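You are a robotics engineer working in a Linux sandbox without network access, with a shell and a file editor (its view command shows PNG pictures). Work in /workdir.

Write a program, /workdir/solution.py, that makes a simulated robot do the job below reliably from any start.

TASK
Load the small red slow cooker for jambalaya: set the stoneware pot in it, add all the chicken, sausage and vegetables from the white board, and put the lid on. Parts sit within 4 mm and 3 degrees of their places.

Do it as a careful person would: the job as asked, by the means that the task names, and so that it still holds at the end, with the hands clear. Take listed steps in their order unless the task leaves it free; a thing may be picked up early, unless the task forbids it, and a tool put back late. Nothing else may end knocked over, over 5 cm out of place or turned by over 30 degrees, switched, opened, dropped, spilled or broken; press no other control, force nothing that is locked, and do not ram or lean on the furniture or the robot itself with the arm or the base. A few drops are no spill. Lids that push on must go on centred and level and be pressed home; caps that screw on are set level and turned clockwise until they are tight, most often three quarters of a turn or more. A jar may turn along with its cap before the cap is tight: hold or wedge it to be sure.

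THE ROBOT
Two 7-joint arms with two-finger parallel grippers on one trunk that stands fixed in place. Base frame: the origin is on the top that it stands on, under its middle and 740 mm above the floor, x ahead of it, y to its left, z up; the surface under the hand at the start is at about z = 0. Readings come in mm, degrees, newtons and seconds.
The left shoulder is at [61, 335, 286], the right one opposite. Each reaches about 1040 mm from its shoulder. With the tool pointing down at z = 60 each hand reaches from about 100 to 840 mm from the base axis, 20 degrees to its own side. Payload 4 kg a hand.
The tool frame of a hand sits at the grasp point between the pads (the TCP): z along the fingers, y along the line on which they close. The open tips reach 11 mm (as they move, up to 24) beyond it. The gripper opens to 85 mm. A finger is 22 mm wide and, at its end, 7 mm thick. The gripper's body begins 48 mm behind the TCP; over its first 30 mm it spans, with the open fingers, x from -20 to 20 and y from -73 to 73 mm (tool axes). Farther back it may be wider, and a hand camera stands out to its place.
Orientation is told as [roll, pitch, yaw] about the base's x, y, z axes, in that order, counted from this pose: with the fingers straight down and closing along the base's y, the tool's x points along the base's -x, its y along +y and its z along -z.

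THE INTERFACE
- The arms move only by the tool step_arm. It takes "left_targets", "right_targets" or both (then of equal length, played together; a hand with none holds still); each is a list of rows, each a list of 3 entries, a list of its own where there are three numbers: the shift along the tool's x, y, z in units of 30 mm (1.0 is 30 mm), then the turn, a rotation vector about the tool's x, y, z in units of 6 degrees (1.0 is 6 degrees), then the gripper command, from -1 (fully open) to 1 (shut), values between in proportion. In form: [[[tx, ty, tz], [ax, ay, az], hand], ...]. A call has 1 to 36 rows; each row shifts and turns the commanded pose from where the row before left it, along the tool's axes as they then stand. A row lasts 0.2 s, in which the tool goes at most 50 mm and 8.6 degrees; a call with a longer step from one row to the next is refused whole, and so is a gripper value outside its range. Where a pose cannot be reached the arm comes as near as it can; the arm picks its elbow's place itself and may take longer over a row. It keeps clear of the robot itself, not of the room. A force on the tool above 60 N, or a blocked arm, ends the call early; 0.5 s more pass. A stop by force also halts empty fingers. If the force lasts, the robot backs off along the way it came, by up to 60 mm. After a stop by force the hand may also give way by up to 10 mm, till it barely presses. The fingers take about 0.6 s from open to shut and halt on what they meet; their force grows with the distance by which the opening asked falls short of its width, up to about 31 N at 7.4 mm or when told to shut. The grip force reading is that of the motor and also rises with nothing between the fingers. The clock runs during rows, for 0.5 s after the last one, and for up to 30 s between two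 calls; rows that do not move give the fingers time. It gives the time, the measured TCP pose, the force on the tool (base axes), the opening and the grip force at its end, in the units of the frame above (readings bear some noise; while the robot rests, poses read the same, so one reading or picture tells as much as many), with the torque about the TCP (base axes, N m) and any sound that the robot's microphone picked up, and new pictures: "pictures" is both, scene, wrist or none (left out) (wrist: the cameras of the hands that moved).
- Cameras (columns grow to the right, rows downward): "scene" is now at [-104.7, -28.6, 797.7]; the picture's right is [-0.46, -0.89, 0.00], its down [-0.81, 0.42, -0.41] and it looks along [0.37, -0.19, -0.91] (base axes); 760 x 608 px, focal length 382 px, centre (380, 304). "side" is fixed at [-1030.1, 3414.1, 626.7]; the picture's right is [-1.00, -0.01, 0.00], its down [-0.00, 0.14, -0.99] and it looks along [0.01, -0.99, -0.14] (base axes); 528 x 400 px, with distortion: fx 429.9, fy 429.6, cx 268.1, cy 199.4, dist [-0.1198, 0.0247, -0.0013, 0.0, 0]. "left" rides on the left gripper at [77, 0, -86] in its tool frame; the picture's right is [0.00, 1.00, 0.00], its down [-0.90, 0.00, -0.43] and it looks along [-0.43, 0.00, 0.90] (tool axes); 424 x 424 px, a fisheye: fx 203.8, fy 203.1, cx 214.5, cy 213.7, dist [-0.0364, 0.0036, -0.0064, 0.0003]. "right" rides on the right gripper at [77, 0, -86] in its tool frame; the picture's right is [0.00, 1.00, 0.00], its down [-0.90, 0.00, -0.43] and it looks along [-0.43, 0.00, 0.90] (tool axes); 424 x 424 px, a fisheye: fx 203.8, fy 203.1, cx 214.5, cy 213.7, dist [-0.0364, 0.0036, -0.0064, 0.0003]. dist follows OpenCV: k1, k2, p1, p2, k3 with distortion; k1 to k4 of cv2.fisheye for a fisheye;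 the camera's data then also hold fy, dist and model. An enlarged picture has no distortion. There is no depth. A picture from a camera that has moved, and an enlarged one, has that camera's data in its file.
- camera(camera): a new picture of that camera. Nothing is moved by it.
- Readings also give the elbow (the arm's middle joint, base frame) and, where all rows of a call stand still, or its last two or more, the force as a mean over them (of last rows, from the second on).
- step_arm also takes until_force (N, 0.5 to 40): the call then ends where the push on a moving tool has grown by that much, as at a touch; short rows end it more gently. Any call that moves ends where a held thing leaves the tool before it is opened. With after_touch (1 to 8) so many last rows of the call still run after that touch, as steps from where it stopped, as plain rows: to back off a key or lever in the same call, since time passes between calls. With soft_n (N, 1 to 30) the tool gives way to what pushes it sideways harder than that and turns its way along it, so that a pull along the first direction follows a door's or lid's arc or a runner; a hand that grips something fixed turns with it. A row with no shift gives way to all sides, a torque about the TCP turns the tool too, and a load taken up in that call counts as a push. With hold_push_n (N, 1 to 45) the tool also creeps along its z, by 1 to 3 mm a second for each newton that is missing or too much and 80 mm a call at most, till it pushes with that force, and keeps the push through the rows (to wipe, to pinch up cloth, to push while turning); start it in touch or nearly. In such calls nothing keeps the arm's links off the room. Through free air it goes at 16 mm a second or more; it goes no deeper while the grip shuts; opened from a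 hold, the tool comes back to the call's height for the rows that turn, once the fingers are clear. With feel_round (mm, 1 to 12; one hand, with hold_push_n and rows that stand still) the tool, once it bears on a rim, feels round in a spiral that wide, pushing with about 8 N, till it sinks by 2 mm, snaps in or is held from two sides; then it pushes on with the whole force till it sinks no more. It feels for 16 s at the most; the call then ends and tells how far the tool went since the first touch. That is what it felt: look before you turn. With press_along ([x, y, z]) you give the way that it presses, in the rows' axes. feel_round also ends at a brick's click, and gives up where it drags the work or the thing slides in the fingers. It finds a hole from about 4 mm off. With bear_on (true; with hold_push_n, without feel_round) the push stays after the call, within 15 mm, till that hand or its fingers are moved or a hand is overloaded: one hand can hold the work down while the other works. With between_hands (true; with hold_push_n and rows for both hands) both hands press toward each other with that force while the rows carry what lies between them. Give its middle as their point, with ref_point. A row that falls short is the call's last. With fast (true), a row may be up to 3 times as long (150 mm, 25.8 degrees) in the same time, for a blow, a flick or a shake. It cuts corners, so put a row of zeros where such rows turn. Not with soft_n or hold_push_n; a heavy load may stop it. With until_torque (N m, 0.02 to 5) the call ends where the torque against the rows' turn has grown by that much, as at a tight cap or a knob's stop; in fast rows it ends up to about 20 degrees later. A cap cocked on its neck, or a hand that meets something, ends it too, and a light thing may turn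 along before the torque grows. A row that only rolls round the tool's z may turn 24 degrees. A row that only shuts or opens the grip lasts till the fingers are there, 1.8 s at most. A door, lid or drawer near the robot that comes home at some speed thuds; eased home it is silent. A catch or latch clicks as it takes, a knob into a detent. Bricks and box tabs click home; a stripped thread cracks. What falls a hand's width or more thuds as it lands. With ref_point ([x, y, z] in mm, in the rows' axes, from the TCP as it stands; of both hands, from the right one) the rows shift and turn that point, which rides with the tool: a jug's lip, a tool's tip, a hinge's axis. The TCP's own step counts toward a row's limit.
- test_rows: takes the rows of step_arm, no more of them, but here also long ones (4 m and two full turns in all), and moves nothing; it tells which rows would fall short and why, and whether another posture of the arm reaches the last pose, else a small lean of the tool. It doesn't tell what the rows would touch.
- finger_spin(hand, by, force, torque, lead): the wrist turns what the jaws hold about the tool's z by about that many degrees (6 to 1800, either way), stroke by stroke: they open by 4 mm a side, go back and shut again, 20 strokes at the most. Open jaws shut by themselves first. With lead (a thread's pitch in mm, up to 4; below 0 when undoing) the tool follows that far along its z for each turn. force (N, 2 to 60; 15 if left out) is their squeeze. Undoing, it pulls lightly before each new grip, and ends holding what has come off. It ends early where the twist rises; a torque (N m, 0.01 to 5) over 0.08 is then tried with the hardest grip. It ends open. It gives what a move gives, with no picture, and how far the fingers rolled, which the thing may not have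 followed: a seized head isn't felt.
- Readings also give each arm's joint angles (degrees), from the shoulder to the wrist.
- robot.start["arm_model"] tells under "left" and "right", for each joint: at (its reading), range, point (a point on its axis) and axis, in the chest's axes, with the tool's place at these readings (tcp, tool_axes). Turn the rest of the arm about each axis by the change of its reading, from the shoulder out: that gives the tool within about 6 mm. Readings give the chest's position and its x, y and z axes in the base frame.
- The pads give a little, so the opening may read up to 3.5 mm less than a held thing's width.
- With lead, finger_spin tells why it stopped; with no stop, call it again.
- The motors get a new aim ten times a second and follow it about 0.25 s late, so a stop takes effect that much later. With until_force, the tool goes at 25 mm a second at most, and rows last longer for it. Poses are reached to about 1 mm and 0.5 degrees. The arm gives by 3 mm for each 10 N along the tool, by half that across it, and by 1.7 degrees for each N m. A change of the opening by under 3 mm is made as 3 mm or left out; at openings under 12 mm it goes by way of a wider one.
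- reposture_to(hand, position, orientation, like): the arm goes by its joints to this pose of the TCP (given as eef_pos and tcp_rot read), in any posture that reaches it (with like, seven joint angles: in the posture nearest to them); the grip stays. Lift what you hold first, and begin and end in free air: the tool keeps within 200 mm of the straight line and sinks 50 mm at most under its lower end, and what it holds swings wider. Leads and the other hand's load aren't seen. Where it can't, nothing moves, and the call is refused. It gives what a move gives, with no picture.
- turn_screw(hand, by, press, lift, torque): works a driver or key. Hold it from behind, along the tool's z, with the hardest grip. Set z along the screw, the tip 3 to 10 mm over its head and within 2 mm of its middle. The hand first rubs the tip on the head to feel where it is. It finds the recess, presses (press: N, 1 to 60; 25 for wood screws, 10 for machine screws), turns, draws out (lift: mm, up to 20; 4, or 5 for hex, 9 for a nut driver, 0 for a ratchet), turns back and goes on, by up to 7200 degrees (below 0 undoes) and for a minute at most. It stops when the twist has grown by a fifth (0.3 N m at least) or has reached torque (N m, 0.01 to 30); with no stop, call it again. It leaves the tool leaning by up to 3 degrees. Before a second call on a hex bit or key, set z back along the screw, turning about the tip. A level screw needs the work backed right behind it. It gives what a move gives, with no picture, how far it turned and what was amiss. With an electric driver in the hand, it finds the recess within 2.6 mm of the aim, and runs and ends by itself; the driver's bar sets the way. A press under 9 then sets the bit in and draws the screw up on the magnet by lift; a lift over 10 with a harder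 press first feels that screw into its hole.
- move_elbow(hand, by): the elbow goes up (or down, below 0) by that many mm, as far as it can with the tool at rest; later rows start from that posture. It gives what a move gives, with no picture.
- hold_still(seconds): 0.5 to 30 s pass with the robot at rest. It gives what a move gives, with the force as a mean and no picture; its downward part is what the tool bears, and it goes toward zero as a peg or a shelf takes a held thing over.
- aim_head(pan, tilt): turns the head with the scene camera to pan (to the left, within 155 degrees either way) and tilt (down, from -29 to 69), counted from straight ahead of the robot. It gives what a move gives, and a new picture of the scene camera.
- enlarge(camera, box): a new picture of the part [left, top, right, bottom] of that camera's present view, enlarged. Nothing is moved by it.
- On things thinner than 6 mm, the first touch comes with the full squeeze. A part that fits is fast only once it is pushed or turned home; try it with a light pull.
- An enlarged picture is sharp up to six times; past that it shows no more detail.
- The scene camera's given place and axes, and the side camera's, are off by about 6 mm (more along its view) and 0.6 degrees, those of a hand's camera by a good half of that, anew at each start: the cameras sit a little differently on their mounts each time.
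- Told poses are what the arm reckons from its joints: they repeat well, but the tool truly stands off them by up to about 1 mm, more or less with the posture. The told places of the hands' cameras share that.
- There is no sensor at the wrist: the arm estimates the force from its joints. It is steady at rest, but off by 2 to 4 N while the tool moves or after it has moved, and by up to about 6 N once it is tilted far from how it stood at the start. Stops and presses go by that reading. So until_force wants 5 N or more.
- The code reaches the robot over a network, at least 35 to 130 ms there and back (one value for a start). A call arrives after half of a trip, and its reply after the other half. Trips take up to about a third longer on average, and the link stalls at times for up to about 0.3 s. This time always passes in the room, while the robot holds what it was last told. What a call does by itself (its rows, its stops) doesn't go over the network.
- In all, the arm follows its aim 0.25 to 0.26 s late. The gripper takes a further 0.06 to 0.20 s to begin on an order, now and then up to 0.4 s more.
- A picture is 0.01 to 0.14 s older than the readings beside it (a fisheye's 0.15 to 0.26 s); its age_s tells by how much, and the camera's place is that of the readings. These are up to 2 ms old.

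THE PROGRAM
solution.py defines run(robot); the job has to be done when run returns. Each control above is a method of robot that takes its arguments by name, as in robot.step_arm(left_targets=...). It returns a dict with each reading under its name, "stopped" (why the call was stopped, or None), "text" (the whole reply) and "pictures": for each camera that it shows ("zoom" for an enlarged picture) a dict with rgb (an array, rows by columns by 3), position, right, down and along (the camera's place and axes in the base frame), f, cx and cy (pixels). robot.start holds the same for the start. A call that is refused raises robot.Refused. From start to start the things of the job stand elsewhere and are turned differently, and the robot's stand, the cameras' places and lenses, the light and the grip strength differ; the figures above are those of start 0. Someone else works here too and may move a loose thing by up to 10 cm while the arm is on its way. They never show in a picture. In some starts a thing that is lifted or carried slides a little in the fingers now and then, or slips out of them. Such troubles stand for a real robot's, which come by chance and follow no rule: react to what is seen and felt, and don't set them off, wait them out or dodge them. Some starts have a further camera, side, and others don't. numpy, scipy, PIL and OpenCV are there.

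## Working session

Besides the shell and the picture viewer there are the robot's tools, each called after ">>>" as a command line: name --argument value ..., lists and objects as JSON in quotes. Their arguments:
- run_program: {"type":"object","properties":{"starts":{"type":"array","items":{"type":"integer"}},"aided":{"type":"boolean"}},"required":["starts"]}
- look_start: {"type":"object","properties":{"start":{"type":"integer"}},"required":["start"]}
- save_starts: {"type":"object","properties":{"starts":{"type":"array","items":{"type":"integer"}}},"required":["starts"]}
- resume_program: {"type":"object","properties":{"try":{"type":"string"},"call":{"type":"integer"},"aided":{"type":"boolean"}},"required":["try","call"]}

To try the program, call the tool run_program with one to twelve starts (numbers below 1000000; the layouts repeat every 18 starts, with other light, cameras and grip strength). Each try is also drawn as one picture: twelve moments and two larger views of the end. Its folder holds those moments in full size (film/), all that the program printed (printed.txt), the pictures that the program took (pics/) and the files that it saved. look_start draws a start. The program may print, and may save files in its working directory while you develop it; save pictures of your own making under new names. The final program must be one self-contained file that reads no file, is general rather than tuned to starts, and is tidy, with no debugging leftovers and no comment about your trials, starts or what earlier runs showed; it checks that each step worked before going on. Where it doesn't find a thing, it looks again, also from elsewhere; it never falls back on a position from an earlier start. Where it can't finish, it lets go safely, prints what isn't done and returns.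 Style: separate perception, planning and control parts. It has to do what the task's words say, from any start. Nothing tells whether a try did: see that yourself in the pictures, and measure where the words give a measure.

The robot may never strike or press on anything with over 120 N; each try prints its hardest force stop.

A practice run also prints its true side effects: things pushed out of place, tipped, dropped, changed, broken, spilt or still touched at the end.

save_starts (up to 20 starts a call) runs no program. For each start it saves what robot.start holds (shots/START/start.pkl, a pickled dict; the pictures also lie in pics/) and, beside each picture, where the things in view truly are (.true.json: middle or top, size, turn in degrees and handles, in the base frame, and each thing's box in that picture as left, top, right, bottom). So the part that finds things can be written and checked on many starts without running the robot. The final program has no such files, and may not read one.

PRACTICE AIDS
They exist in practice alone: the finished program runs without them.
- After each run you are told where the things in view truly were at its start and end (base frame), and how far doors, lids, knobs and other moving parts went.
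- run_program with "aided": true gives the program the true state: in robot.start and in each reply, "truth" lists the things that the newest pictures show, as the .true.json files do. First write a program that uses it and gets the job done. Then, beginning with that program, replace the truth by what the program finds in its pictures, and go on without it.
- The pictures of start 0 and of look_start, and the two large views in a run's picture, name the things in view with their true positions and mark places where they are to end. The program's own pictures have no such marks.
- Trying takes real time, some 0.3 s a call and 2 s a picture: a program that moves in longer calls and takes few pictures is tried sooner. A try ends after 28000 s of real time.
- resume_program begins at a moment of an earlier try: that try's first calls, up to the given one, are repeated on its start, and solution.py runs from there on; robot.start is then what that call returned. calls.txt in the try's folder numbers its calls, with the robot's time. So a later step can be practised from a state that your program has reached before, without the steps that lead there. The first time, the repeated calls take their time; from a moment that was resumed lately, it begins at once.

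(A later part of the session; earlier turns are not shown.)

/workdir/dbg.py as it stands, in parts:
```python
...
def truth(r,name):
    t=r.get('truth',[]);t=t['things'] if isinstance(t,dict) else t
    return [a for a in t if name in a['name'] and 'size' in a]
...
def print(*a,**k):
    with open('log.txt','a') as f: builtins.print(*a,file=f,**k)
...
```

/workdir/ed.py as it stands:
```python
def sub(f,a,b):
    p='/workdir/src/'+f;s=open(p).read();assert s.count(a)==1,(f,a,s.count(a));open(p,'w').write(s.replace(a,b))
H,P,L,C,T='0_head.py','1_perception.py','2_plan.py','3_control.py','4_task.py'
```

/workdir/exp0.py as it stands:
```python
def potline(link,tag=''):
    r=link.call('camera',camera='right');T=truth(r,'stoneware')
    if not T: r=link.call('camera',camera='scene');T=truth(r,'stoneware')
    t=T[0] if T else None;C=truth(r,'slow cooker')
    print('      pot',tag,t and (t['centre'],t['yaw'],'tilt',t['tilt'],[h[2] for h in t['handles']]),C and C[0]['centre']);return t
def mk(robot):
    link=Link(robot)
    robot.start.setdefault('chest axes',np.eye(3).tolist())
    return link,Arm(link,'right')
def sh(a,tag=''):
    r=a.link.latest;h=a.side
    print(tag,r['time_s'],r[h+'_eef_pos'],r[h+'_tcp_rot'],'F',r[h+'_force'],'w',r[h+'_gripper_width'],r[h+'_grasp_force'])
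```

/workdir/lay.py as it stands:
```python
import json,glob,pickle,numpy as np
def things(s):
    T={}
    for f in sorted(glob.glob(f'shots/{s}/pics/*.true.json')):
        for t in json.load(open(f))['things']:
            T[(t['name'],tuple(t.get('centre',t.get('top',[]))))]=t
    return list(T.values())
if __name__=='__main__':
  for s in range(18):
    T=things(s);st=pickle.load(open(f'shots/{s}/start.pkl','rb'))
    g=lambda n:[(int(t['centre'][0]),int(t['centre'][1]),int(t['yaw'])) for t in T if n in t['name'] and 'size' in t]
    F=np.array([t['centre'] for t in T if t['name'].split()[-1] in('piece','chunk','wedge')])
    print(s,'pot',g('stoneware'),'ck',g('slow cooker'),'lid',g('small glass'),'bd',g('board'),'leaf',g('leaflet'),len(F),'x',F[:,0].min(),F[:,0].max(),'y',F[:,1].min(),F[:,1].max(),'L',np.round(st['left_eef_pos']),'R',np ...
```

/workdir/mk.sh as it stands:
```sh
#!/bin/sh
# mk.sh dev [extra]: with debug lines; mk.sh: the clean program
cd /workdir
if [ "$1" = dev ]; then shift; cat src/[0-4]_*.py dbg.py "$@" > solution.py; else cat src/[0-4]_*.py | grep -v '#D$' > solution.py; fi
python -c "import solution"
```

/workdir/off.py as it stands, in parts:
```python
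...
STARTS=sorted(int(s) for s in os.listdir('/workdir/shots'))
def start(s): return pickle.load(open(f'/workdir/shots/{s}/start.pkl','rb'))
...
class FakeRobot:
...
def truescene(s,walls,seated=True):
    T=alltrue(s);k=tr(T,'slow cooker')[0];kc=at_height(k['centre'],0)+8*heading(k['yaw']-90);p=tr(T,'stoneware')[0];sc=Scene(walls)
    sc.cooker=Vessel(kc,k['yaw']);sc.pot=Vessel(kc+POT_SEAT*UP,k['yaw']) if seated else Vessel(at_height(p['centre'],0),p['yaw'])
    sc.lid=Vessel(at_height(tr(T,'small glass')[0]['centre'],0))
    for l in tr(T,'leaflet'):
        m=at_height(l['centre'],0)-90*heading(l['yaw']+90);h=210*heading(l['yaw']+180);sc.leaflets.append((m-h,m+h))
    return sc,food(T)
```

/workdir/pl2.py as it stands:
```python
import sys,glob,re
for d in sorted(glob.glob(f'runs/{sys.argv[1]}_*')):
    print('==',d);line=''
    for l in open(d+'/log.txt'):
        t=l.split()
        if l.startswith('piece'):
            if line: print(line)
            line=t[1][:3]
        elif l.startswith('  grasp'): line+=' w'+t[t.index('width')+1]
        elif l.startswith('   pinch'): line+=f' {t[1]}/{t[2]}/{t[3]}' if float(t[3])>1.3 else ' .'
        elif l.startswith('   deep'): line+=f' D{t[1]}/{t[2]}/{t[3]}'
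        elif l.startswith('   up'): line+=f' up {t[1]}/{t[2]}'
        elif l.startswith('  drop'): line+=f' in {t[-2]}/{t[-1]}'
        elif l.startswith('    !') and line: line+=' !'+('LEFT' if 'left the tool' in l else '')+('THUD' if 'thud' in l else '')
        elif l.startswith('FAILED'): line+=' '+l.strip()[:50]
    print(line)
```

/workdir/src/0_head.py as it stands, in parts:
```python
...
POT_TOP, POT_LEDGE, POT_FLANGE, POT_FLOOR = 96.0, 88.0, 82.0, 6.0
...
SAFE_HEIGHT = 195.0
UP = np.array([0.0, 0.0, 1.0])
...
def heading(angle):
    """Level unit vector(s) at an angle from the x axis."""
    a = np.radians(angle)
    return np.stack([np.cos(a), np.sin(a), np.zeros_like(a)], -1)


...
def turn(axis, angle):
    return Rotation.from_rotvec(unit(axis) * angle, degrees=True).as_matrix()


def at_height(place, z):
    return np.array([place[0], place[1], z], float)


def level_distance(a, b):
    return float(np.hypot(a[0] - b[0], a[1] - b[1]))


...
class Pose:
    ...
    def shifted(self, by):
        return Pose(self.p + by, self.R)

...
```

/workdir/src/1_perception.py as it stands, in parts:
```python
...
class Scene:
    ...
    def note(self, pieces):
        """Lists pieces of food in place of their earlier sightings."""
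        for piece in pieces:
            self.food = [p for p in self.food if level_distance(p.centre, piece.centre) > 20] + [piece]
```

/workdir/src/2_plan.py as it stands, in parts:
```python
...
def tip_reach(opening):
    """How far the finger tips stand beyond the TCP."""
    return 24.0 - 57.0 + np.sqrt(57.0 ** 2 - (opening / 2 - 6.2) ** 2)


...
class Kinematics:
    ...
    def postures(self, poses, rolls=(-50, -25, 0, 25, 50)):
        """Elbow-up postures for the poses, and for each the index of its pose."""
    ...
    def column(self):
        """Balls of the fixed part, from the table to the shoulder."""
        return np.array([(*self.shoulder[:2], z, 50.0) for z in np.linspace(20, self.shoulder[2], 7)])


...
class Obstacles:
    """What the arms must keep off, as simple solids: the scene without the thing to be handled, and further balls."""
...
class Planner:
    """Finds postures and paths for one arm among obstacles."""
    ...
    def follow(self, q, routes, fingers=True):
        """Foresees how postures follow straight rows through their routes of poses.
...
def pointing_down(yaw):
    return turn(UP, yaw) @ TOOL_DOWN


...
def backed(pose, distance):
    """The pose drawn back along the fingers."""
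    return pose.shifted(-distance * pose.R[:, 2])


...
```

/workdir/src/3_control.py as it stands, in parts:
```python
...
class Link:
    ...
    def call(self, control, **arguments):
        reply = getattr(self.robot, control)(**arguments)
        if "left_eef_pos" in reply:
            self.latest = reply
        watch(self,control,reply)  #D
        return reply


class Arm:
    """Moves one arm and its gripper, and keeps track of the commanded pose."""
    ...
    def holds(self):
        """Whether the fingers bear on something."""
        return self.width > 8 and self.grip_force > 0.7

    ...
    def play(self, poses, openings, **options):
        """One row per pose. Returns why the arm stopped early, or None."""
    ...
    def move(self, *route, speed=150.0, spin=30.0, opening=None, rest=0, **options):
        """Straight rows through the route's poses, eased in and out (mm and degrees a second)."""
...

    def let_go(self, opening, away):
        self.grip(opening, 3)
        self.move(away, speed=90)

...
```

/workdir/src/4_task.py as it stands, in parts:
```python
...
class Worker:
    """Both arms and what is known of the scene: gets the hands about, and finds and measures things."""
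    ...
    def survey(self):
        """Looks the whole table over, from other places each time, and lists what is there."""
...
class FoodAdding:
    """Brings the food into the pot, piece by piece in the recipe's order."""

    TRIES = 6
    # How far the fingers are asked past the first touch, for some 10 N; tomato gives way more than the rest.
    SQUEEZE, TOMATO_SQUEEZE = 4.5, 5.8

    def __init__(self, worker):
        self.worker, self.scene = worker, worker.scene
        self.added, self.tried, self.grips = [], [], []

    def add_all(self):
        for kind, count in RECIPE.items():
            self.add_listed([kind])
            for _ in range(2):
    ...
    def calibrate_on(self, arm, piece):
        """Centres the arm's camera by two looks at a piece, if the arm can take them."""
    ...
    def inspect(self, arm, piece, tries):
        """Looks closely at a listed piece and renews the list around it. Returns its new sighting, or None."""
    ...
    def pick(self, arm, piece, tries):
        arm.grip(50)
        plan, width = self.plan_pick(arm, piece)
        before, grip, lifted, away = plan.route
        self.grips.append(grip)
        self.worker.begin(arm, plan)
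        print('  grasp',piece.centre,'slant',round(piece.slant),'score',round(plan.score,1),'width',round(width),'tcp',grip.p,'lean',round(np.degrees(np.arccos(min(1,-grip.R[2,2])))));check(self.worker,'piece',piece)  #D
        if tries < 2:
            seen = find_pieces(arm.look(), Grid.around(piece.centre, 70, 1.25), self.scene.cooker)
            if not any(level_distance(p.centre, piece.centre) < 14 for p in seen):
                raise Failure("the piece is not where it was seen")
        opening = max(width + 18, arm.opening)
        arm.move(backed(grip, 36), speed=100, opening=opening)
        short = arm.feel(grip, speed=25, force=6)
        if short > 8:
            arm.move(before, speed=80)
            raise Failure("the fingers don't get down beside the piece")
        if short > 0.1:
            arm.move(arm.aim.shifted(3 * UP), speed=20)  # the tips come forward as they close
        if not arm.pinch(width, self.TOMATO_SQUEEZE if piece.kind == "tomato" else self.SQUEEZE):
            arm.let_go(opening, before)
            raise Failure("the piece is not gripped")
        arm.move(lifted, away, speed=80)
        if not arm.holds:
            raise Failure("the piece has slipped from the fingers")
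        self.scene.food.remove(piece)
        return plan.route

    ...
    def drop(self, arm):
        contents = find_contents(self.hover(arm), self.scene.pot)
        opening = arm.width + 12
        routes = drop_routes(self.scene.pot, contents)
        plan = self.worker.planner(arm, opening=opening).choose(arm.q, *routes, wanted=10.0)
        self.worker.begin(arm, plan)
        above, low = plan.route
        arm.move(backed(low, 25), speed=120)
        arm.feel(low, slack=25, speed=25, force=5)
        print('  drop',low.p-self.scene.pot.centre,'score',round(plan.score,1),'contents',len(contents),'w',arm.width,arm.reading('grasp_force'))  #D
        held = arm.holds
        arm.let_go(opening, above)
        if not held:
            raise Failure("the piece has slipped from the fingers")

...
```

```bash
cd /workdir && for d in runs/034*; do grep -B4 -A3 "row 2.*left the tool\|row 1.*left the tool\|pinch.* 35\." $d/log.txt | grep -v "grasp\|TRUE" | cut -c1-70; done; python - <<'E'
import glob,numpy as np
R=[]
for f in glob.glob('runs/03[234]_*/log.txt'):
    for l in open(f):
        t=l.split()
        if l.startswith('   pinch'): R.append((float(t[2])-float(t[1]),float(t[3])))
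R=np.array(R)
for lo in np.arange(-.6,2,.2):
    m=(R[:,0]>=lo-1e-6)&(R[:,0]<lo+.2-1e-6)
    if m.any(): print('%.1f'%lo,m.sum(),np.percentile(R[m,1],[0,25,50,75,100]))
E
```

```text
  feel 0.0 None [-1.6  0.5  0.1]
   pinch 28.4 28.7 1.5
    ! 65 step_arm stopped in row 2 (right hand): the held thing left t
   deep 22.9 23.1 0.1
   pinch 21.3 21.4 0.6
   pinch 20.7 21.1 2.8
--
  feel 0.0 None [-1.2  0.9  0.9]
   pinch 27.9 28.4 1.3
    ! 120 step_arm stopped in row 2 (right hand): the held thing left 
   pinch 27.3 26.7 0.6
   pinch 26.7 26.7 1.3
   pinch 26.1 26.7 2.0
--
  feel 0.0 None [-0.4  0.7  1.8]
   pinch 30.9 31.7 1.1
    ! 225 step_arm stopped in row 2 (right hand): the held thing left 
   pinch 29.1 29.0 1.7
   deep 24.5 27.7 16.9
   up 27.7 17.6
  feel 0.0 None [ 1.4 -1.   1. ]
   pinch 26.6 26.8 1.3
   pinch 26.0 26.8 0.6
    ! 67 step_arm stopped in row 2 (right hand): the held thing left t
   pinch 24.2 24.4 0.7
   pinch 23.6 24.0 1.7
   deep 18.2 22.3 19.6
--
piece celery 2
  feel 0.0 None [0.2 0.1 3. ]
   pinch 35.9 35.5 0.6
   pinch 31.7 31.9 0.5
   pinch 31.1 31.6 1.8
   deep 27.1 30.0 12.4
  feel 0.0 None [ 0.5  2.  -1. ]
   pinch 25.4 26.0 0.9
   pinch 24.8 24.5 35.3
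   deep 20.0 23.6 16.6
    ! 70 step_arm stopped in row 7 (right hand): the held thing left t
FAILED the piece has slipped from the fingers
-0.6 2 [0.5   0.525 0.55  0.575 0.6  ]
-0.4 7 [ 0.5  0.5  0.5  0.9 35.3]
-0.2 18 [0.5  0.6  0.75 1.45 7.  ]
0.0 21 [0.6 0.7 0.9 1.3 7.3]
0.2 42 [0.5   0.8   1.2   1.575 2.6  ]
0.4 44 [0.5 1.2 1.4 1.9 2.8]
0.6 20 [0.6   0.975 1.6   2.    2.6  ]
0.8 14 [ 0.6    1.125  1.55   1.8   12.3  ]
1.0 6 [0.7   1.975 2.35  2.725 6.9  ]
1.2 1 [4.3 4.3 4.3 4.3 4.3]
1.4 2 [4.1 5.4 6.7 8.  9.3]
1.6 3 [7.6  7.9  8.2  8.55 8.9 ]
1.8 12 [ 5.8    9.2    9.55   9.725 10.6  ]
```

```bash
cd /workdir && cat > exp.py <<'E'
def pinch(self,width,squeeze):
    opening=width+4
    while opening>14:
        self.play([self.aim]*2,[opening+7.5,opening])
        if self.grip_force>0.4:
            F=[self.grip_force]
            for _ in range(2): self.link.call('hold_still',seconds=.5);F.append(self.grip_force)
            m=round(np.mean(F),1);print('   pinch',round(opening,1),self.width,m)
            if m>1.1 or m>0.6 and self.width-opening>0.55:
                print('   deep',round(opening,1),self.width,m);return True
        opening-=0.4
    return False
Arm.pinch=pinch
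Arm.holds=property(lambda s:True)
def run(robot):
    w=Worker(robot);rng=np.random.default_rng();w.survey();f=FoodAdding(w)
    for rnd in range(2):
        for piece in [p for p in w.scene.food if p.kind in ('tomato','celery','pepper','onion')]:
            try:
                piece=min(w.scene.food,key=lambda p:level_distance(p.centre,piece.centre))
                arm=w.arms[1]
                if arm not in w.calibrated: f.calibrate_on(arm,piece)
                piece=f.inspect(arm,piece,0)
                if not piece: continue
                print('piece',piece.kind,rnd);f.grips=[]
                before,grip,lifted,away=f.pick(arm,piece,2)
                F=[arm.grip_force]
                for k in range(2):
                    up=Pose(at_height(away.p,225),turn(UP,rng.uniform(-25,25))@away.R)
                    arm.move(up,speed=200,spin=38);F.append(arm.grip_force)
                    arm.move(up.shifted(np.array([30,-100,30.])),up,speed=200);F.append(arm.grip_force)
                    arm.move(away,speed=120);F.append(arm.grip_force)
                r=w.link.call('camera',camera='right');T=min(truth(r,''),key=lambda t:np.linalg.norm(t['centre']-arm.aim.p))
                print('   up',round(np.linalg.norm(T['centre']-arm.aim.p)),','.join(map(str,F)))
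                R=turn(UP,rng.uniform(-25,25))@grip.R if grip.R[2,2]<-.99 else grip.R
                arm.move(Pose(lifted.p,R),Pose(grip.p+UP,R),speed=80)
                arm.let_go(arm.width+12,Pose(before.p,R));w.scene.note([piece])
            except Failure as e: print('FAILED',e)
E
./mk.sh dev exp0.py exp.py
```

```text
(no output)
```

>>> run_program --starts '[14,1,9]' --aided true

```text
start 14: the program ran to its end; ended at 850 s after 547 calls; force stops 0; side effects: none; picture: runs/035_start14/film.png
truly, at the start (base frame, mm): small red slow cooker middle [351.0, -252.0, 59.0], turned -90.0 degrees; black stoneware pot middle [372.0, -535.0, 48.0], turned -10.0 degrees; chicken piece middle [272.0, 180.0, 18.0], turned 81.0 degrees; chicken piece middle [394.0, 28.0, 20.0], turned -76.0 degrees; tomato chunk middle [492.0, 76.0, 10.0], turned -117.0 degrees; tomato chunk middle [453.0, 135.0, 10.0], turned 8.0 degrees; celery piece middle [464.0, 189.0, 9.0], turned 45.0 degrees; celery piece middle [263.0, 81.0, 17.0], turned -60.0 degrees; bell pepper piece middle [106.0, 45.0, 9.0], turned -7.0 degrees; onion wedge middle [141.0, 198.0, 10.0], turned -101.0 degrees; sausage piece middle [216.0, 145.0, 20.0], turned 168.0 degrees; sausage piece middle [329.0, -23.0, 20.0], turned 23.0 degrees; sausage piece middle [175.0, -206.0, 12.0], turned 47.0 degrees; small glass lid middle [576.0, -102.0, 26.0], turned -99.0 degrees; small cooker dial middle [222.0, -251.0, 49.0], turned to 0.0 degrees (shut 0.0, open 180.0); shrimp platter leaflet middle [642.0, 235.0, 133.0], turned -90.0 degrees
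truly, at the end (base frame, mm): small red slow cooker middle [351.0, -252.0, 59.0], turned -90.0 degrees; black stoneware pot middle [372.0, -535.0, 48.0], turned -10.0 degrees; chicken piece middle [272.0, 181.0, 18.0], turned 82.0 degrees; chicken piece middle [394.0, 28.0, 20.0], turned -76.0 degrees; tomato chunk middle [492.0, 77.0, 10.0], turned -143.0 degrees; tomato chunk middle [455.0, 136.0, 10.0], turned 29.0 degrees; celery piece middle [464.0, 188.0, 9.0], turned 56.0 degrees; celery piece middle [263.0, 80.0, 17.0], turned -40.0 degrees; bell pepper piece middle [107.0, 47.0, 9.0], turned -6.0 degrees; onion wedge middle [141.0, 201.0, 10.0], turned -138.0 degrees; sausage piece middle [216.0, 145.0, 20.0], turned 168.0 degrees; sausage piece middle [329.0, -23.0, 20.0], turned 23.0 degrees; sausage piece middle [175.0, -206.0, 12.0], turned 47.0 degrees; small glass lid middle [576.0, -102.0, 26.0], turned -99.0 degrees; cooked shrimp middle [449.0, 259.0, 16.0], turned -5.0 degrees; cooked shrimp middle [359.0, 259.0, 16.0], turned -10.0 degrees
truly, parts that move: small cooker dial turns from 0 (shut) to 180 (open) degrees: 0 at the start, 0 to 0 on the way, 0 at the end

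start 1: the program ran to its end; ended at 711 s after 467 calls; force stops 0; side effects: none; picture: runs/035_start1/film.png
truly, at the start (base frame, mm): small red slow cooker middle [356.0, -140.0, 59.0], turned -90.0 degrees; black stoneware pot middle [320.0, -481.0, 48.0], turned -138.0 degrees; chicken piece middle [358.0, 97.0, 20.0], turned 115.0 degrees; chicken piece middle [262.0, 32.0, 20.0], turned 78.0 degrees; tomato chunk middle [469.0, 212.0, 10.0], turned -81.0 degrees; tomato chunk middle [372.0, 170.0, 18.0], turned -26.0 degrees; celery piece middle [269.0, 108.0, 17.0], turned 108.0 degrees; celery piece middle [315.0, 300.0, 14.0], turned 143.0 degrees; bell pepper piece middle [144.0, 157.0, 9.0], turned -33.0 degrees; onion wedge middle [138.0, 90.0, 10.0], turned -171.0 degrees; sausage piece middle [159.0, 9.0, 12.0], turned 48.0 degrees; sausage piece middle [177.0, -172.0, 12.0], turned 61.0 degrees; sausage piece middle [102.0, 229.0, 12.0], turned -134.0 degrees; small glass lid middle [567.0, 5.0, 26.0], turned -99.0 degrees; small cooker dial middle [227.0, -140.0, 49.0], turned to 0.0 degrees (shut 0.0, open 180.0); jambalaya leaflet middle [634.0, -331.0, 133.0], turned -90.0 degrees
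truly, at the end (base frame, mm): small red slow cooker middle [356.0, -140.0, 59.0], turned -90.0 degrees; black stoneware pot middle [320.0, -481.0, 48.0], turned -138.0 degrees; chicken piece middle [358.0, 97.0, 20.0], turned 115.0 degrees; chicken piece middle [262.0, 32.0, 20.0], turned 78.0 degrees; tomato chunk middle [468.0, 212.0, 10.0], turned -99.0 degrees; tomato chunk middle [373.0, 172.0, 18.0], turned -3.0 degrees; celery piece middle [316.0, 50.0, 17.0], turned 106.0 degrees; celery piece middle [320.0, 299.0, 13.0], turned 171.0 degrees; bell pepper piece middle [143.0, 157.0, 9.0], turned 1.0 degrees; onion wedge middle [137.0, 94.0, 10.0], turned -153.0 degrees; sausage piece middle [159.0, 9.0, 12.0], turned 48.0 degrees; sausage piece middle [177.0, -172.0, 12.0], turned 61.0 degrees; sausage piece middle [102.0, 229.0, 12.0], turned -134.0 degrees; small glass lid middle [567.0, 5.0, 26.0], turned -99.0 degrees; white cutting board middle [319.0, 137.0, 4.0], turned -90.0 degrees; small cooker dial middle [227.0, -140.0, 49.0], turned to 0.0 degrees (shut 0.0, open 180.0)
truly, parts that move: small cooker dial turns from 0 (shut) to 180 (open) degrees: 0 at the start, 0 to 0 on the way, 0 at the end

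start 9: the program ran to its end; ended at 804 s after 534 calls; force stops 0; side effects: none; picture: runs/035_start9/film.png
truly, at the start (base frame, mm): small red slow cooker middle [356.0, -190.0, 59.0], turned -90.0 degrees; black stoneware pot middle [271.0, -484.0, 48.0], turned -89.0 degrees; chicken piece middle [270.0, 165.0, 20.0], turned 152.0 degrees; chicken piece middle [170.0, 266.0, 12.0], turned 129.0 degrees; tomato chunk middle [505.0, 90.0, 10.0], turned -83.0 degrees; tomato chunk middle [447.0, 16.0, 10.0], turned -108.0 degrees; celery piece middle [251.0, -14.0, 17.0], turned 29.0 degrees; celery piece middle [483.0, 180.0, 9.0], turned -97.0 degrees; bell pepper piece middle [154.0, 40.0, 9.0], turned -105.0 degrees; onion wedge middle [153.0, -48.0, 10.0], turned -116.0 degrees; sausage piece middle [221.0, 74.0, 20.0], turned 10.0 degrees; sausage piece middle [379.0, 241.0, 12.0], turned -89.0 degrees; sausage piece middle [150.0, -118.0, 12.0], turned 20.0 degrees; small glass lid middle [587.0, -60.0, 26.0], turned -88.0 degrees; jambalaya leaflet middle [634.0, -407.0, 133.0], turned -91.0 degrees; shrimp platter leaflet middle [642.0, 285.0, 133.0], turned -90.0 degrees
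truly, at the end (base frame, mm): small red slow cooker middle [356.0, -190.0, 59.0], turned -90.0 degrees; black stoneware pot middle [271.0, -484.0, 48.0], turned -89.0 degrees; chicken piece middle [270.0, 165.0, 20.0], turned 152.0 degrees; chicken piece middle [170.0, 266.0, 12.0], turned 129.0 degrees; tomato chunk middle [505.0, 91.0, 10.0], turned -117.0 degrees; tomato chunk middle [447.0, 16.0, 10.0], turned -75.0 degrees; celery piece middle [250.0, -15.0, 17.0], turned 9.0 degrees; celery piece middle [452.0, 94.0, 9.0], turned -95.0 degrees; bell pepper piece middle [153.0, 40.0, 9.0], turned -118.0 degrees; onion wedge middle [152.0, -46.0, 10.0], turned -134.0 degrees; sausage piece middle [221.0, 74.0, 20.0], turned 10.0 degrees; sausage piece middle [379.0, 241.0, 12.0], turned -89.0 degrees; sausage piece middle [150.0, -118.0, 12.0], turned 20.0 degrees; small glass lid middle [587.0, -60.0, 26.0], turned -88.0 degrees; white cutting board middle [306.0, 98.0, 4.0], turned -90.0 degrees; small cooker dial middle [227.0, -190.0, 49.0], turned to 0.0 degrees (shut 0.0, open 180.0)
truly, parts that move: small cooker dial turns from 0 (shut) to 180 (open) degrees: 0 at the start, 0 to 0 on the way, 0 at the end
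```

```bash
cd /workdir && python pl2.py 035
```

```text
== runs/035_start1
tom w31 . 25.9/26.7/1.4 D25.9/26.7/1.4 up 16/1.3,1.5,1.2,1.4,1.1,1.2,1.5
cel w31 28.8/29.0/1.6 D28.8/29.0/1.6 up 21/1.9,1.7,1.4,1.4,1.6,2.0,1.6
cel w30 FAILED the piece is not gripped
tom w31 . 26.4/26.4/1.7 D26.4/26.4/1.7 up 16/1.7,1.5,1.6,1.7,2.2,1.4,1.7
pep w29 . . 28.6/29.0/2.4 D28.6/29.0/2.4 up 17/2.1,1.7,1.8,1.9,2.5,2.2,2.3
oni w25 . D26.6/26.7/1.3 up 16/1.3,0.9,1.7,1.2,1.0,0.9,0.7
cel w36 40.4/40.3/1.5 D40.4/40.3/1.5 up 110/0.0,0.0,0.1,0.1,0.1,0.0,0.0
tom w31 . 26.4/26.4/1.6 D26.4/26.4/1.6 up 15/1.8,1.8,0.9,0.9,1.1,1.0,1.4
tom w31 . . 26.4/26.4/1.8 D26.4/26.4/1.8 up 17/2.1,1.7,1.9,1.8,1.4,2.0,2.0
pep w29 28.9/29.0/1.4 D28.9/29.0/1.4 up 17/1.6,1.4,2.0,1.7,1.6,1.3,1.4
oni w24 25.8/26.1/2.1 D25.8/26.1/2.1 up 17/1.9,1.6,1.7,2.5,1.4,2.1,1.6
== runs/035_start14
oni w25 25.5/26.0/1.9 D25.5/26.0/1.9 up 16/2.1,2.0,1.6,2.3,1.9,2.5,2.0
cel w32 . . . D24.9/25.7/0.9 up 114/0.2,0.1,0.0,0.1,0.0,0.1,0.0
cel w29 . 26.1/26.9/1.9 D26.1/26.9/1.9 up 114/0.0,0.0,0.0,0.0,0.1,0.0,0.1
pep w29 27.3/28.1/1.4 D27.3/28.1/1.4 up 22/1.8,1.3,1.7,1.1,1.8,1.9,1.5
tom w30 . . 26.0/26.4/1.4 D26.0/26.4/1.4 up 16/1.8,1.2,1.7,1.1,1.1,1.4,1.4
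tom w34 . D30.6/31.3/1.3 up 16/0.9,1.0,0.5,0.8,1.7,1.1,1.7
oni w25 25.9/26.9/2.3 D25.9/26.9/2.3 up 17/2.2,2.7,2.2,2.5,2.6,2.4,2.3
cel w29 . !LEFT 23.4/24.0/2.1 D23.4/24.0/2.1 up 18/1.6,2.3,2.2,2.0,2.2,1.5,2.2
pep w29 . 27.0/27.5/1.7 D27.0/27.5/1.7 up 22/1.9,2.3,2.0,1.9,1.6,1.4,1.6
tom w33 . 29.0/29.2/2.1 D29.0/29.2/2.1 up 16/1.8,2.3,2.3,2.0,1.9,2.5,2.5
cel w30 25.0/24.8/5.5 D25.0/24.8/5.5 up 17/5.4,5.6,5.0,5.6,5.5,5.8,5.7
tom w34 . . 30.4/30.8/1.5 D30.4/30.8/1.5 up 17/2.1,1.8,1.5,1.6,1.8,1.5,1.4
== runs/035_start9
cel w30 . . 27.7/28.9/1.4 D27.7/28.9/1.4 up 17/1.6,1.3,2.0,1.3,1.5,1.3,0.9
cel w33 FAILED the piece is not gripped
tom w33 . . 29.2/28.9/3.8 D29.2/28.9/3.8 up 16/3.7,3.7,4.2,3.4,3.6,3.9,3.9
tom w35 . . D32.1/32.8/1.0 up 16/1.2,1.3,0.8,0.7,1.3,0.9,1.0
oni w25 . 25.1/26.0/1.9 D25.1/26.0/1.9 up 17/1.7,1.8,1.9,2.6,1.9,2.3,1.3
pep w29 . 28.4/29.2/2.1 D28.4/29.2/2.1 up 16/1.8,1.9,1.8,1.6,2.2,2.1,1.9
tom w30 . 26.0/26.4/1.5 D26.0/26.4/1.5 up 16/1.9,1.7,2.0,1.6,1.7,1.8,1.9
cel w32 . . D31.3/31.6/1.3 up 17/1.2,1.6,1.3,1.5,1.5,2.1,1.3
tom w34 . . D29.5/30.4/0.9 up 113/0.1,0.1,0.0,0.1,0.0,0.1,0.0
cel w30 . 27.7/28.3/1.6 D27.7/28.3/1.6 up 18/1.4,1.1,1.0,1.3,1.2,1.2,1.4
oni w24 . 25.2/26.0/2.1 D25.2/26.0/2.1 up 16/2.1,2.5,2.0,1.9,1.8,2.3,1.9
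pep w29 . 28.6/29.2/1.7 D28.6/29.2/1.7 up 17/1.3,1.8,1.7,2.4,1.8,1.9,2.2
```

```bash
cd /workdir && grep -B3 -A2 "row 2.*left the tool" runs/035_start14/log.txt | cut -c1-80; python - <<'E'
from ed import *
s=open('src/3_control.py').read()
a=s.index('    def pinch(self');b=s.index('    def let_go')
s=s[:a]+'''    def touches(self, opening):
        """Closes to this opening by way of a wider one, as the gripper makes no small moves, and feels for a touch."""
        self.play([self.aim] * 2, [opening + 7.5, opening])
        forces = [self.grip_force]
        while forces[0] > 0.3 and len(forces) < 3:
            self.link.call("hold_still", seconds=0.5)
            forces.append(self.grip_force)
        if forces[0] > 0.3: print('   pinch',round(opening,1),self.width,round(np.mean(forces),1))  #D
        return np.mean(forces) > (0.6 if self.width - opening > 0.45 else 1.1)

    def pinch(self, width, squeeze):
        """Takes a soft thing of about this width, asking for so much less than it measures. Tells whether it is held.

        Asked for 1 to 2 mm less than what it holds, the gripper may hunt at full force:
        so the touch is felt for in tiny steps and then passed in one.
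        """
        opening = width + 5
        while opening > 14:
            if self.touches(opening):
                if not squeeze:
                    print('   deep',round(self.opening,1),self.width,self.grip_force)  #D
                    return True
                opening = self.grip(self.width - squeeze)
                print('   deep',round(self.opening,1),self.width,self.grip_force)  #D
                if self.grip_force > 4:
                    return True
            opening -= 0.4
        return False

'''+s[b:]
open('src/3_control.py','w').write(s)
sub(C,'self.width > 8 and self.grip_force > 0.7','self.width > 8 and self.grip_force > 0.35')
sub(T,'''    # How far the fingers are asked past the first touch, for some 10 N; tomato gives way more than the rest.
    SQUEEZE, TOMATO_SQUEEZE = 4.5, 5.8
''','''    SQUEEZE = 4.5  # how far the fingers are asked past the first touch
''')
sub(T,'''        if not arm.pinch(width, self.TOMATO_SQUEEZE if piece.kind == "tomato" else self.SQUEEZE):''','''        tender = piece.kind == "tomato" and tries < 3  # it dents at once, so the first touch has to hold it
        if not arm.pinch(width, 0 if tender else self.SQUEEZE):''')
sub(T,'''        above, low = plan.route
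        arm.move(backed(low, 25), speed=120)
''','''        above, low = plan.route
        held = arm.holds
        arm.move(backed(low, 25), speed=120)
''')
sub(T,'''  #D
        held = arm.holds
        arm.let_go(opening, above)''','''  #D
        arm.let_go(opening, above)''')
E
grep -n "piece\|FAILED\|SURVEY\|  !" runs/025_start11/log.txt | grep -v TRUE | cut -c1-170 | head -70
```

```text
  piece [263.4  78.   15. ] None TRUE celery piece err [ 0.4 -3. ] z [8.0, 26.0]
  feel 0.0 None [-0.2  2.7 -1. ]
   pinch 26.6 26.9 1.1
    ! 357 step_arm stopped in row 2 (right hand): the held thing left the tool; 
   pinch 23.4 24.0 2.1
   deep 23.4 24.0 2.1
1:SURVEY t 52.1 (715.0, -750.0) leaf [array([500., -20., 500., 400.]), array([ 488., -695.,  502., -275.])] ('cooker', array([ 296.6, -282.2,    0. ])) ('pot', array([ 32
26:piece chicken [  92.4 -154.8   15. ] right tries 0 t 143.6
35:    ! 95 step_arm stopped in row 7 (right hand): the held thing left the tool; the commanded pose is now the measured one
36:FAILED piece the piece has slipped from the fingers
37:piece chicken [  92.1 -159.8   15. ] right tries 1 t 173.2
39:piece chicken [ 133.  -139.6   15. ] right tries 0 t 196.5
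51:piece chicken [179.9 -15.7  15. ] right tries 0 t 237.7
63:piece sausage [ 95.9 -34.8  15. ] right tries 0 t 281.1
75:piece sausage [424.4  21.9  15. ] right tries 0 t 327.9
86:piece sausage [ 2.8 92.6 15. ] right tries 0 t 370.7
96:FAILED piece there is no free way for the arm
97:piece sausage [ 2.9 94.2 15. ] right tries 1 t 430.4
109:piece onion [225.   53.6  15. ] right tries 0 t 485.8
118:FAILED piece there is no free way for the arm
119:piece onion [222.3  52.1  15. ] right tries 1 t 526.4
128:FAILED piece there is no free way for the arm
129:piece onion [221.9  51.8  15. ] right tries 2 t 569.6
138:FAILED piece there is no free way for the arm
139:piece onion [224.9  50.2  15. ] right tries 3 t 607.3
148:FAILED piece there is no free way for the arm
149:piece onion [223.9  49.4  15. ] left tries 4 t 646.4
161:piece pepper [239.7 114.6  15. ] right tries 0 t 703.2
172:piece celery [177.5 109.7  15. ] right tries 0 t 754.0
182:FAILED piece there is no free way for the arm
183:piece celery [179.  109.6  15. ] right tries 1 t 798.7
192:FAILED piece there is no free way for the arm
193:piece celery [180.1 109.5  15. ] right tries 2 t 845.4
204:FAILED piece there is no free way for the arm
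205:piece celery [181.5 110.8  15. ] right tries 3 t 883.3
214:FAILED piece there is no free way for the arm
215:piece celery [183.1 110.6  15. ] left tries 4 t 925.5
220:    ! 545 step_arm stopped in row 3 (left hand): the held thing left the tool; the commanded pose is now the measured one
228:    ! 555 step_arm heard: thud | stopped in row 9 (left hand): the held thing left the tool; the commanded pose is now the measured one
230:FAILED piece the left arm was stopped (stopped in row 9 (left hand): the held thing left the tool; the commanded pose is now the measured one)
231:piece celery [405.6 113.5  15. ] right tries 0 t 969.7
242:SURVEY t 1072.0 (710.0, -745.0) leaf [array([500., -20., 500., 400.]), array([ 488., -700.,  502., -280.])] ('cooker', array([ 294.1, -283.1,    0. ])) ('pot', array(
244:SURVEY t 1122.0 (710.0, -755.0) leaf [array([500., -20., 500., 400.]), array([ 485., -699.,  515., -281.])] ('cooker', array([ 294.1, -283.1,    0. ])) ('pot', array(
246:piece tomato [285.8   2.   15. ] right tries 0 t 1122.0
250:    ! 667 step_arm stopped in row 3 (right hand): the held thing left the tool; the commanded pose is now the measured one
259:piece tomato [ 83.4 103.4  15. ] right tries 0 t 1175.5
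271:SURVEY t 1280.5 (710.0, -755.0) leaf [array([500., -20., 500., 400.]), array([ 485., -699.,  515., -281.])] ('cooker', array([ 294.1, -283.1,    0. ])) ('pot', array(
273:1 piece(s) of the recipe were not seen going in, and none is left on the table.
```

```bash
cd /workdir && sed -n '1,2p;84,135p;215,248p' runs/025_start11/log.txt | grep -v "pinch" | cut -c1-230
```

```text
SURVEY t 52.1 (715.0, -750.0) leaf [array([500., -20., 500., 400.]), array([ 488., -695.,  502., -275.])] ('cooker', array([ 296.6, -282.2,    0. ])) ('pot', array([ 325.1, -592.5,    0. ])) ('lid', array([ 529.1, -153.9,    0. ])
    11 celery(402,116) celery(178,109) chicken(179,-14) chicken(92,-155) onion(222,51) pepper(239,116) sausage(3,93) sausage(97,-31) sausage(424,22) tomato(283,4) tomato(78,105)
  feel 0.0 None [ 0.5 -1.4 -0.7]
  drop [ 12.5 -21.7  64.4] score 19.4 contents 143 w 26.4 10.1
piece sausage [ 2.8 92.6 15. ] right tries 0 t 370.7
  grasp [ 2.9 94.2 15. ] slant 1 score 8.5 width 29 tcp [ 1.1 96.2 28.1] lean 12
  piece [ 2.9 94.2 15. ] None TRUE sausage piece err [-0.1  1.2] z [0.0, 24.0] yaw 44.0 tilt 0
  feel 0.0 None [1.3 0.5 0.8]
   steady 22.2 26.7 11.7
  stands (0.52, array([ 0.6,  1.3, 92.5]), 108.6)
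FAILED piece there is no free way for the arm
piece sausage [ 2.9 94.2 15. ] right tries 1 t 430.4
  grasp [ 3.  93.3 15. ] slant 1 score 6.7 width 30 tcp [ 2.9 96.  28.1] lean 12
  piece [ 3.  93.3 15. ] None TRUE sausage piece err [0.  0.3] z [0.0, 24.0] yaw 43.0 tilt 0
  feel 0.0 None [ 1.  -0.3  0.8]
   steady 23.0 26.7 9.3
  stands (0.43, array([ 0.1,  0.7, 92.5]), 108.8)
  feel 0.0 None [0.3 0.  0.6]
  drop [25.  43.3 71. ] score 13.9 contents 228 w 26.7 9.8
piece onion [225.   53.6  15. ] right tries 0 t 485.8
  grasp [222.3  52.1  15. ] slant 2 score 11.5 width 26 tcp [221.6  50.8  34.4] lean 0
  piece [222.3  52.1  15. ] None TRUE onion wedge err [-2.7  1.1] z [8.0, 29.0] yaw 173.0 tilt 0
  feel 0.0 None [ 0.7 -0.9  0.5]
   steady 21.9 26.4 12.1
  stands (0.53, array([-0.4,  0.6, 92.5]), 108.8)
FAILED piece there is no free way for the arm
piece onion [222.3  52.1  15. ] right tries 1 t 526.4
  grasp [221.9  51.8  15. ] slant 1 score 11.3 width 27 tcp [221.   53.4  34.4] lean 0
  piece [221.9  51.8  15. ] None TRUE onion wedge err [-3.1 -0.2] z [8.0, 29.0] yaw 176.0 tilt 0
  feel 0.0 None [1.1 0.1 0.6]
   steady 22.8 27.3 10.3
  stands (0.53, array([-0.2,  0.7, 92.5]), 108.8)
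FAILED piece there is no free way for the arm
piece onion [221.9  51.8  15. ] right tries 2 t 569.6
  grasp [224.9  50.2  15. ] slant 1 score 10.6 width 28 tcp [224.9  50.5  34.4] lean 0
  piece [224.9  50.2  15. ] None TRUE onion wedge err [-3.1  0.2] z [8.0, 29.0] yaw 178.0 tilt 0
  feel 0.0 None [0.9 0.6 0.8]
piece celery [183.1 110.6  15. ] left tries 4 t 925.5
  grasp [185.3 110.3  15. ] slant 1 score 9.3 width 35 tcp [187.4 108.6  28.1] lean 12
  piece [185.3 110.3  15. ] None TRUE celery piece err [1.3 0.3] z [8.0, 26.0] yaw -8.0 tilt 0
  feel 2.0 stopped in row 9 (left hand): the force on the tool changed by as much [2.9 1.4 2.7]
  feel 0.0 None [2.6 2.2 7.1]
    ! 545 step_arm stopped in row 3 (left hand): the held thing left the tool; the commanded pose is now the measured one
   steady 34.1 38.3 12.0
  stands (0.47, array([-0.1, -1.3, 92.5]), 106.5)
    ! 555 step_arm heard: thud | stopped in row 9 (left hand): the held thing left the tool; the commanded pose is now the measured one
  begin path 0 score 17.8 stopped in row 9 (left hand): the held thing left the tool; the commanded pose is now the measured one l 969.7 [268.8, -325.5, 194.4] [0.0, -0.2, 60.3] err [0. 0.] F [2.7, 0.1, 1.1] M [0.2, 0.33, 0.12] w 
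FAILED piece the left arm was stopped (stopped in row 9 (left hand): the held thing left the tool; the commanded pose is now the measured one)
piece celery [405.6 113.5  15. ] right tries 0 t 969.7
  grasp [403.7 118.   15. ] slant 2 score 10.9 width 30 tcp [403.8 117.8  26.4] lean 0
  piece [403.7 118.   15. ] None TRUE celery piece err [0.7 2. ] z [0.0, 18.0] yaw -156.0 tilt 0
  feel 0.0 None [ 0.4 -0.3 -0.7]
   steady 24.5 27.5 9.2
  stands (0.42, array([ 0.3,  0.4, 92.5]), 108.7)
  feel 0.0 None [ 1.  -1.6 -0.1]
  drop [25.  43.3 74.5] score 13.7 contents 344 w 27.3 7.7
SURVEY t 1072.0 (710.0, -745.0) leaf [array([500., -20., 500., 400.]), array([ 488., -700.,  502., -280.])] ('cooker', array([ 294.1, -283.1,    0. ])) ('pot', array([ 294.3, -281.9,   36. ])) ('lid', array([ 529.1, -153.9,    0. 
    2 tomato(79,100) tomato(287,-2)
SURVEY t 1122.0 (710.0, -755.0) leaf [array([500., -20., 500., 400.]), array([ 485., -699.,  515., -281.])] ('cooker', array([ 294.1, -283.1,    0. ])) ('pot', array([ 294.3, -281.9,   36. ])) ('lid', array([ 529.1, -153.9,    0. 
    2 tomato(83,103) tomato(286,2)
piece tomato [285.8   2.   15. ] right tries 0 t 1122.0
  grasp [284.5   3.3  15. ] slant 1 score 10.5 width 31 tcp [283.9   3.3  34.4] lean 0
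  piece [284.5   3.3  15. ] None TRUE tomato chunk err [0.5 1.3] z [8.0, 29.0] yaw -98.0 tilt 0
```

View /workdir/runs/025_start11/film.png

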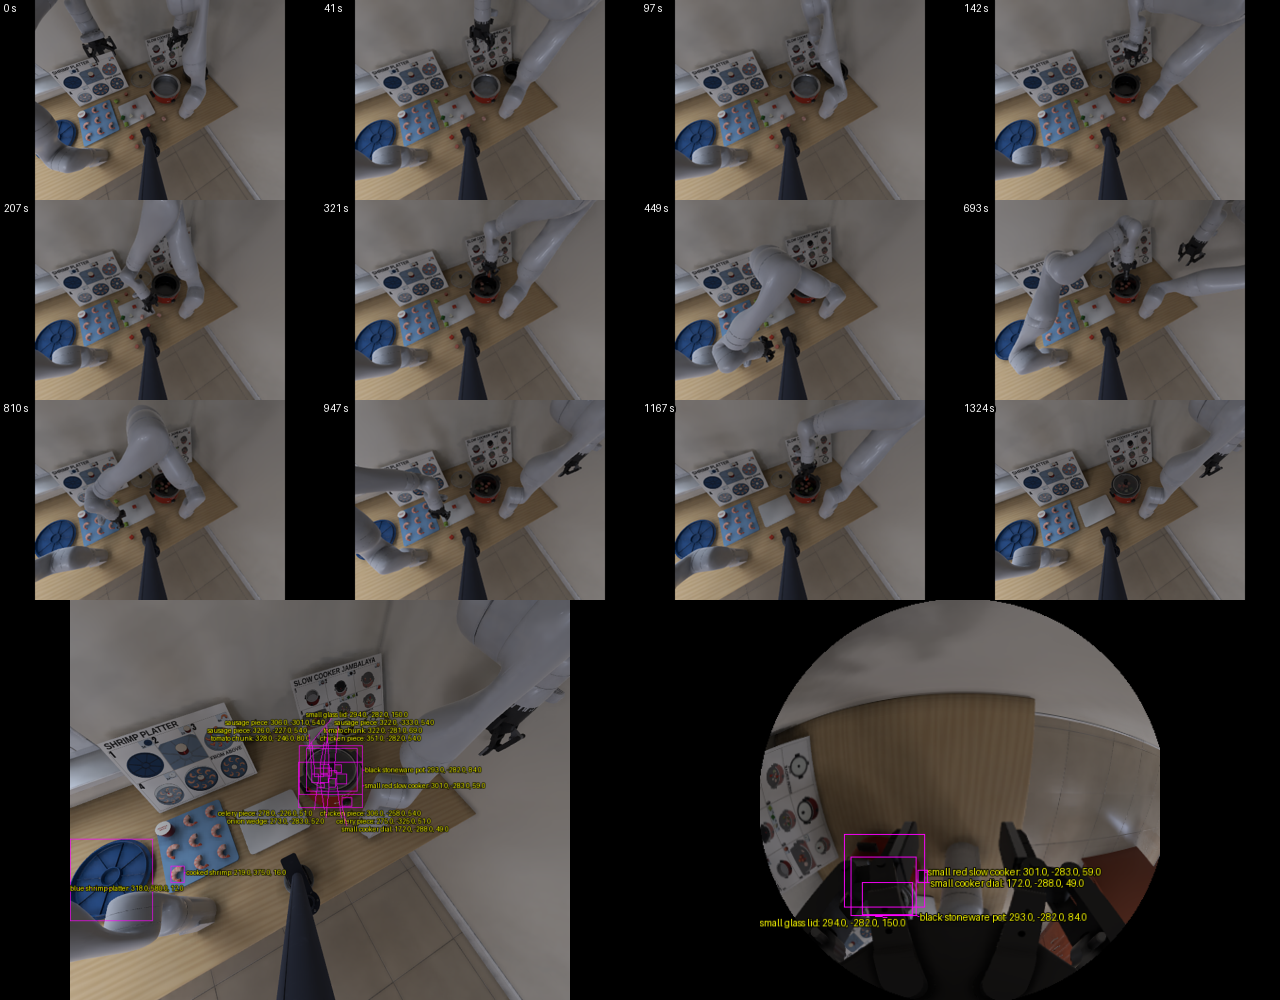

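```bash
cd /workdir && cat off.py; cat pl.py | head -30
```

```text
import numpy as np,cv2,os,pickle,json,glob,time
exec(''.join(l for n in('0_head','1_perception','2_plan','3_control','4_task') for l in open(f'/workdir/src/{n}.py') if os.environ.get('D') and 'print' in l or not l.rstrip().endswith('#D')))
from lay import things
np.set_printoptions(precision=1,suppress=True,linewidth=200)
STARTS=sorted(int(s) for s in os.listdir('/workdir/shots'))
def start(s): return pickle.load(open(f'/workdir/shots/{s}/start.pkl','rb'))
def alltrue(s):
    T={}
    for k in STARTS:
        if k%18==s%18:
            for t in things(k):
                if 'size' in t and not any(n==t['name'] and np.linalg.norm(np.array(c)-t['centre'])<6 for n,c in T): T[(t['name'],tuple(t['centre']))]=t
    return list(T.values())
def tr(T,n): return [t for t in T if n in t['name']]
def paint(c):
    l=np.nan_to_num(c,nan=-5)+[4.5,0,-.33]
    return np.clip(np.exp(l@np.linalg.inv(COLOUR_AXES).T),0,255).astype(np.uint8)[::-1,::-1,::-1].copy()
def loadpic(f):
    d=json.load(open(f.replace('.png','.json')));d['rgb']=cv2.imread(f)[:,:,::-1].copy();return d
def loadrun(d):
    s=int(d.split('start')[-1]);cams={h:Camera() for h in SIDES};out=[]
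    fs=[f for f in sorted(glob.glob(d+'/pics/*.png'),key=lambda f:int(os.path.basename(f).split('_')[0])) if f.endswith(('left.png','right.png'))]
    m=json.load(open(d+'/meta.json'));tags=['start']*2+m['tags']
    for f,t in zip(fs,tags):
        h='left' if 'left' in f else 'right';v=View(loadpic(f),cams[h]);v.tag=t;v.side=h;v.file=f;out.append(v)
    return s,out,m['things']
RUNS=[d for d in sorted(glob.glob('/workdir/runs/01[123]_*')) if os.path.exists(d+'/meta.json')]
def food(T): return [t for t in T if t['name'].split()[-1] in('piece','chunk','wedge')]
class FakeRobot:
    Refused=RuntimeError
    def __init__(s,st): s.start=st
def truescene(s,walls,seated=True):
    T=alltrue(s);k=tr(T,'slow cooker')[0];kc=at_height(k['centre'],0)+8*heading(k['yaw']-90);p=tr(T,'stoneware')[0];sc=Scene(walls)
    sc.cooker=Vessel(kc,k['yaw']);sc.pot=Vessel(kc+POT_SEAT*UP,k['yaw']) if seated else Vessel(at_height(p['centre'],0),p['yaw'])
    sc.lid=Vessel(at_height(tr(T,'small glass')[0]['centre'],0))
    for l in tr(T,'leaflet'):
        m=at_height(l['centre'],0)-90*heading(l['yaw']+90);h=210*heading(l['yaw']+180);sc.leaflets.append((m-h,m+h))
    return sc,food(T)
import json,sys,numpy as np,cv2
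D=sum([json.load(open(f)) for f in sys.argv[1:]],[])
ks=sorted({d[0] for d in D});im=np.full((700,330*len(ks),3),255,np.uint8)
for j,k in enumerate(ks):
    x0=330*j+20;cv2.putText(im,k,(x0,15),0,.6,(0,0,0))
    for f in range(0,41,10): cv2.line(im,(x0,340-f*8),(x0+300,340-f*8),(200,200,200))
    for o in range(22,33,2):
        cv2.line(im,(x0+(o-22)*28,20),(x0+(o-22)*28,680),(220,220,220));cv2.putText(im,str(o),(x0+(o-22)*28-8,355),0,.4,(0,0,0));cv2.line(im,(x0,680-(o-22)*28),(x0+300,680-(o-22)*28),(220,220,220))
    for d in D:
        if d[0]==k:
            c=(0,0,255) if d[4] else (200,0,0);x=int(x0+(d[1]-22)*28)
            cv2.circle(im,(x,int(340-d[3]*8)),2,c,-1);cv2.circle(im,(x,int(680-(d[2]-22)*28)),2,c,-1)
cv2.imwrite('v/a.png',im)
```

```bash
cd /workdir && cat > t6.py <<'E'
from off import *
for s in range(18):
    st=start([k for k in STARTS if k%18==s][0]);w=Worker(FakeRobot(st));sc,F=truescene(s,(715,-750));w.scene=sc
    arm=w.arms[1];out=[]
    pl=Planner(arm.kin,Obstacles(sc,[w.arms[0].kin.column()]),40)
    spots=[sc.pot.centre + r * heading(a) for r, step in ((50, 20), (25, 60), (0, 360)) for a in range(0, 360, step)]
    ok=''
    for sp in spots:
        routes=[]
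        for yaw in range(0,360,30):
            low=Pose(sp+(POT_FLOOR+27+tip_reach(20))*UP,pointing_down(yaw));routes.append([Pose(at_height(low.p,SAFE_HEIGHT),low.R),low])
        q,i=arm.kin.postures([r[0] for r in routes])
        n=0
        if len(q):
            _,room=pl.follow(q,[routes[k] for k in i]);n=len(set(i[room>1]))
        ok+='%x'%n
    print(s,sc.pot.centre,round(level_distance(arm.kin.shoulder,sc.pot.centre)),ok)
E
python t6.py
```

```text
0 [ 298. -190.   36.] 276 200200200000000200bbbabbb
1 [ 348. -140.   36.] 345 200200200200200200bbbbbbb
2 [ 296.1 -392.    36. ] 244 100200000000000200aa000a0
3 [ 256.  -250.6   36. ] 211 1002000000000000000000000
4 [ 348. -290.   36.] 291 100200200000200200bbaabbb
5 [ 346. -290.   36.] 289 100200200000200200bbaabbb
6 [ 298. -240.   36.] 254 200200200000000200abb00aa
7 [ 348. -190.   36.] 320 200200200200200200bbbbbbb
8 [ 348. -290.   36.] 291 100200200000200200bbaabbb
9 [ 348. -190.   36.] 320 200200200200200200bbbbbbb
10 [ 348. -290.   36.] 291 100200200000200200bbaabbb
11 [ 293.  -284.3   36. ] 237 100200000000000200aa00090
12 [ 332.  -135.6   36. ] 334 200200200200200200bbbbbbb
13 [ 302.  -291.8   36. ] 245 100200000000000200aa000a9
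14 [ 343. -252.   36.] 293 200200200100200200cbbaaba
15 [ 348. -190.   36.] 320 200200200200200200bbbbbbb
16 [ 235.9 -101.    36. ] 289 200100200200000200bbbbaab
17 [ 232.7 -584.1   36. ] 307 200200100200200100bbbbbbb
```

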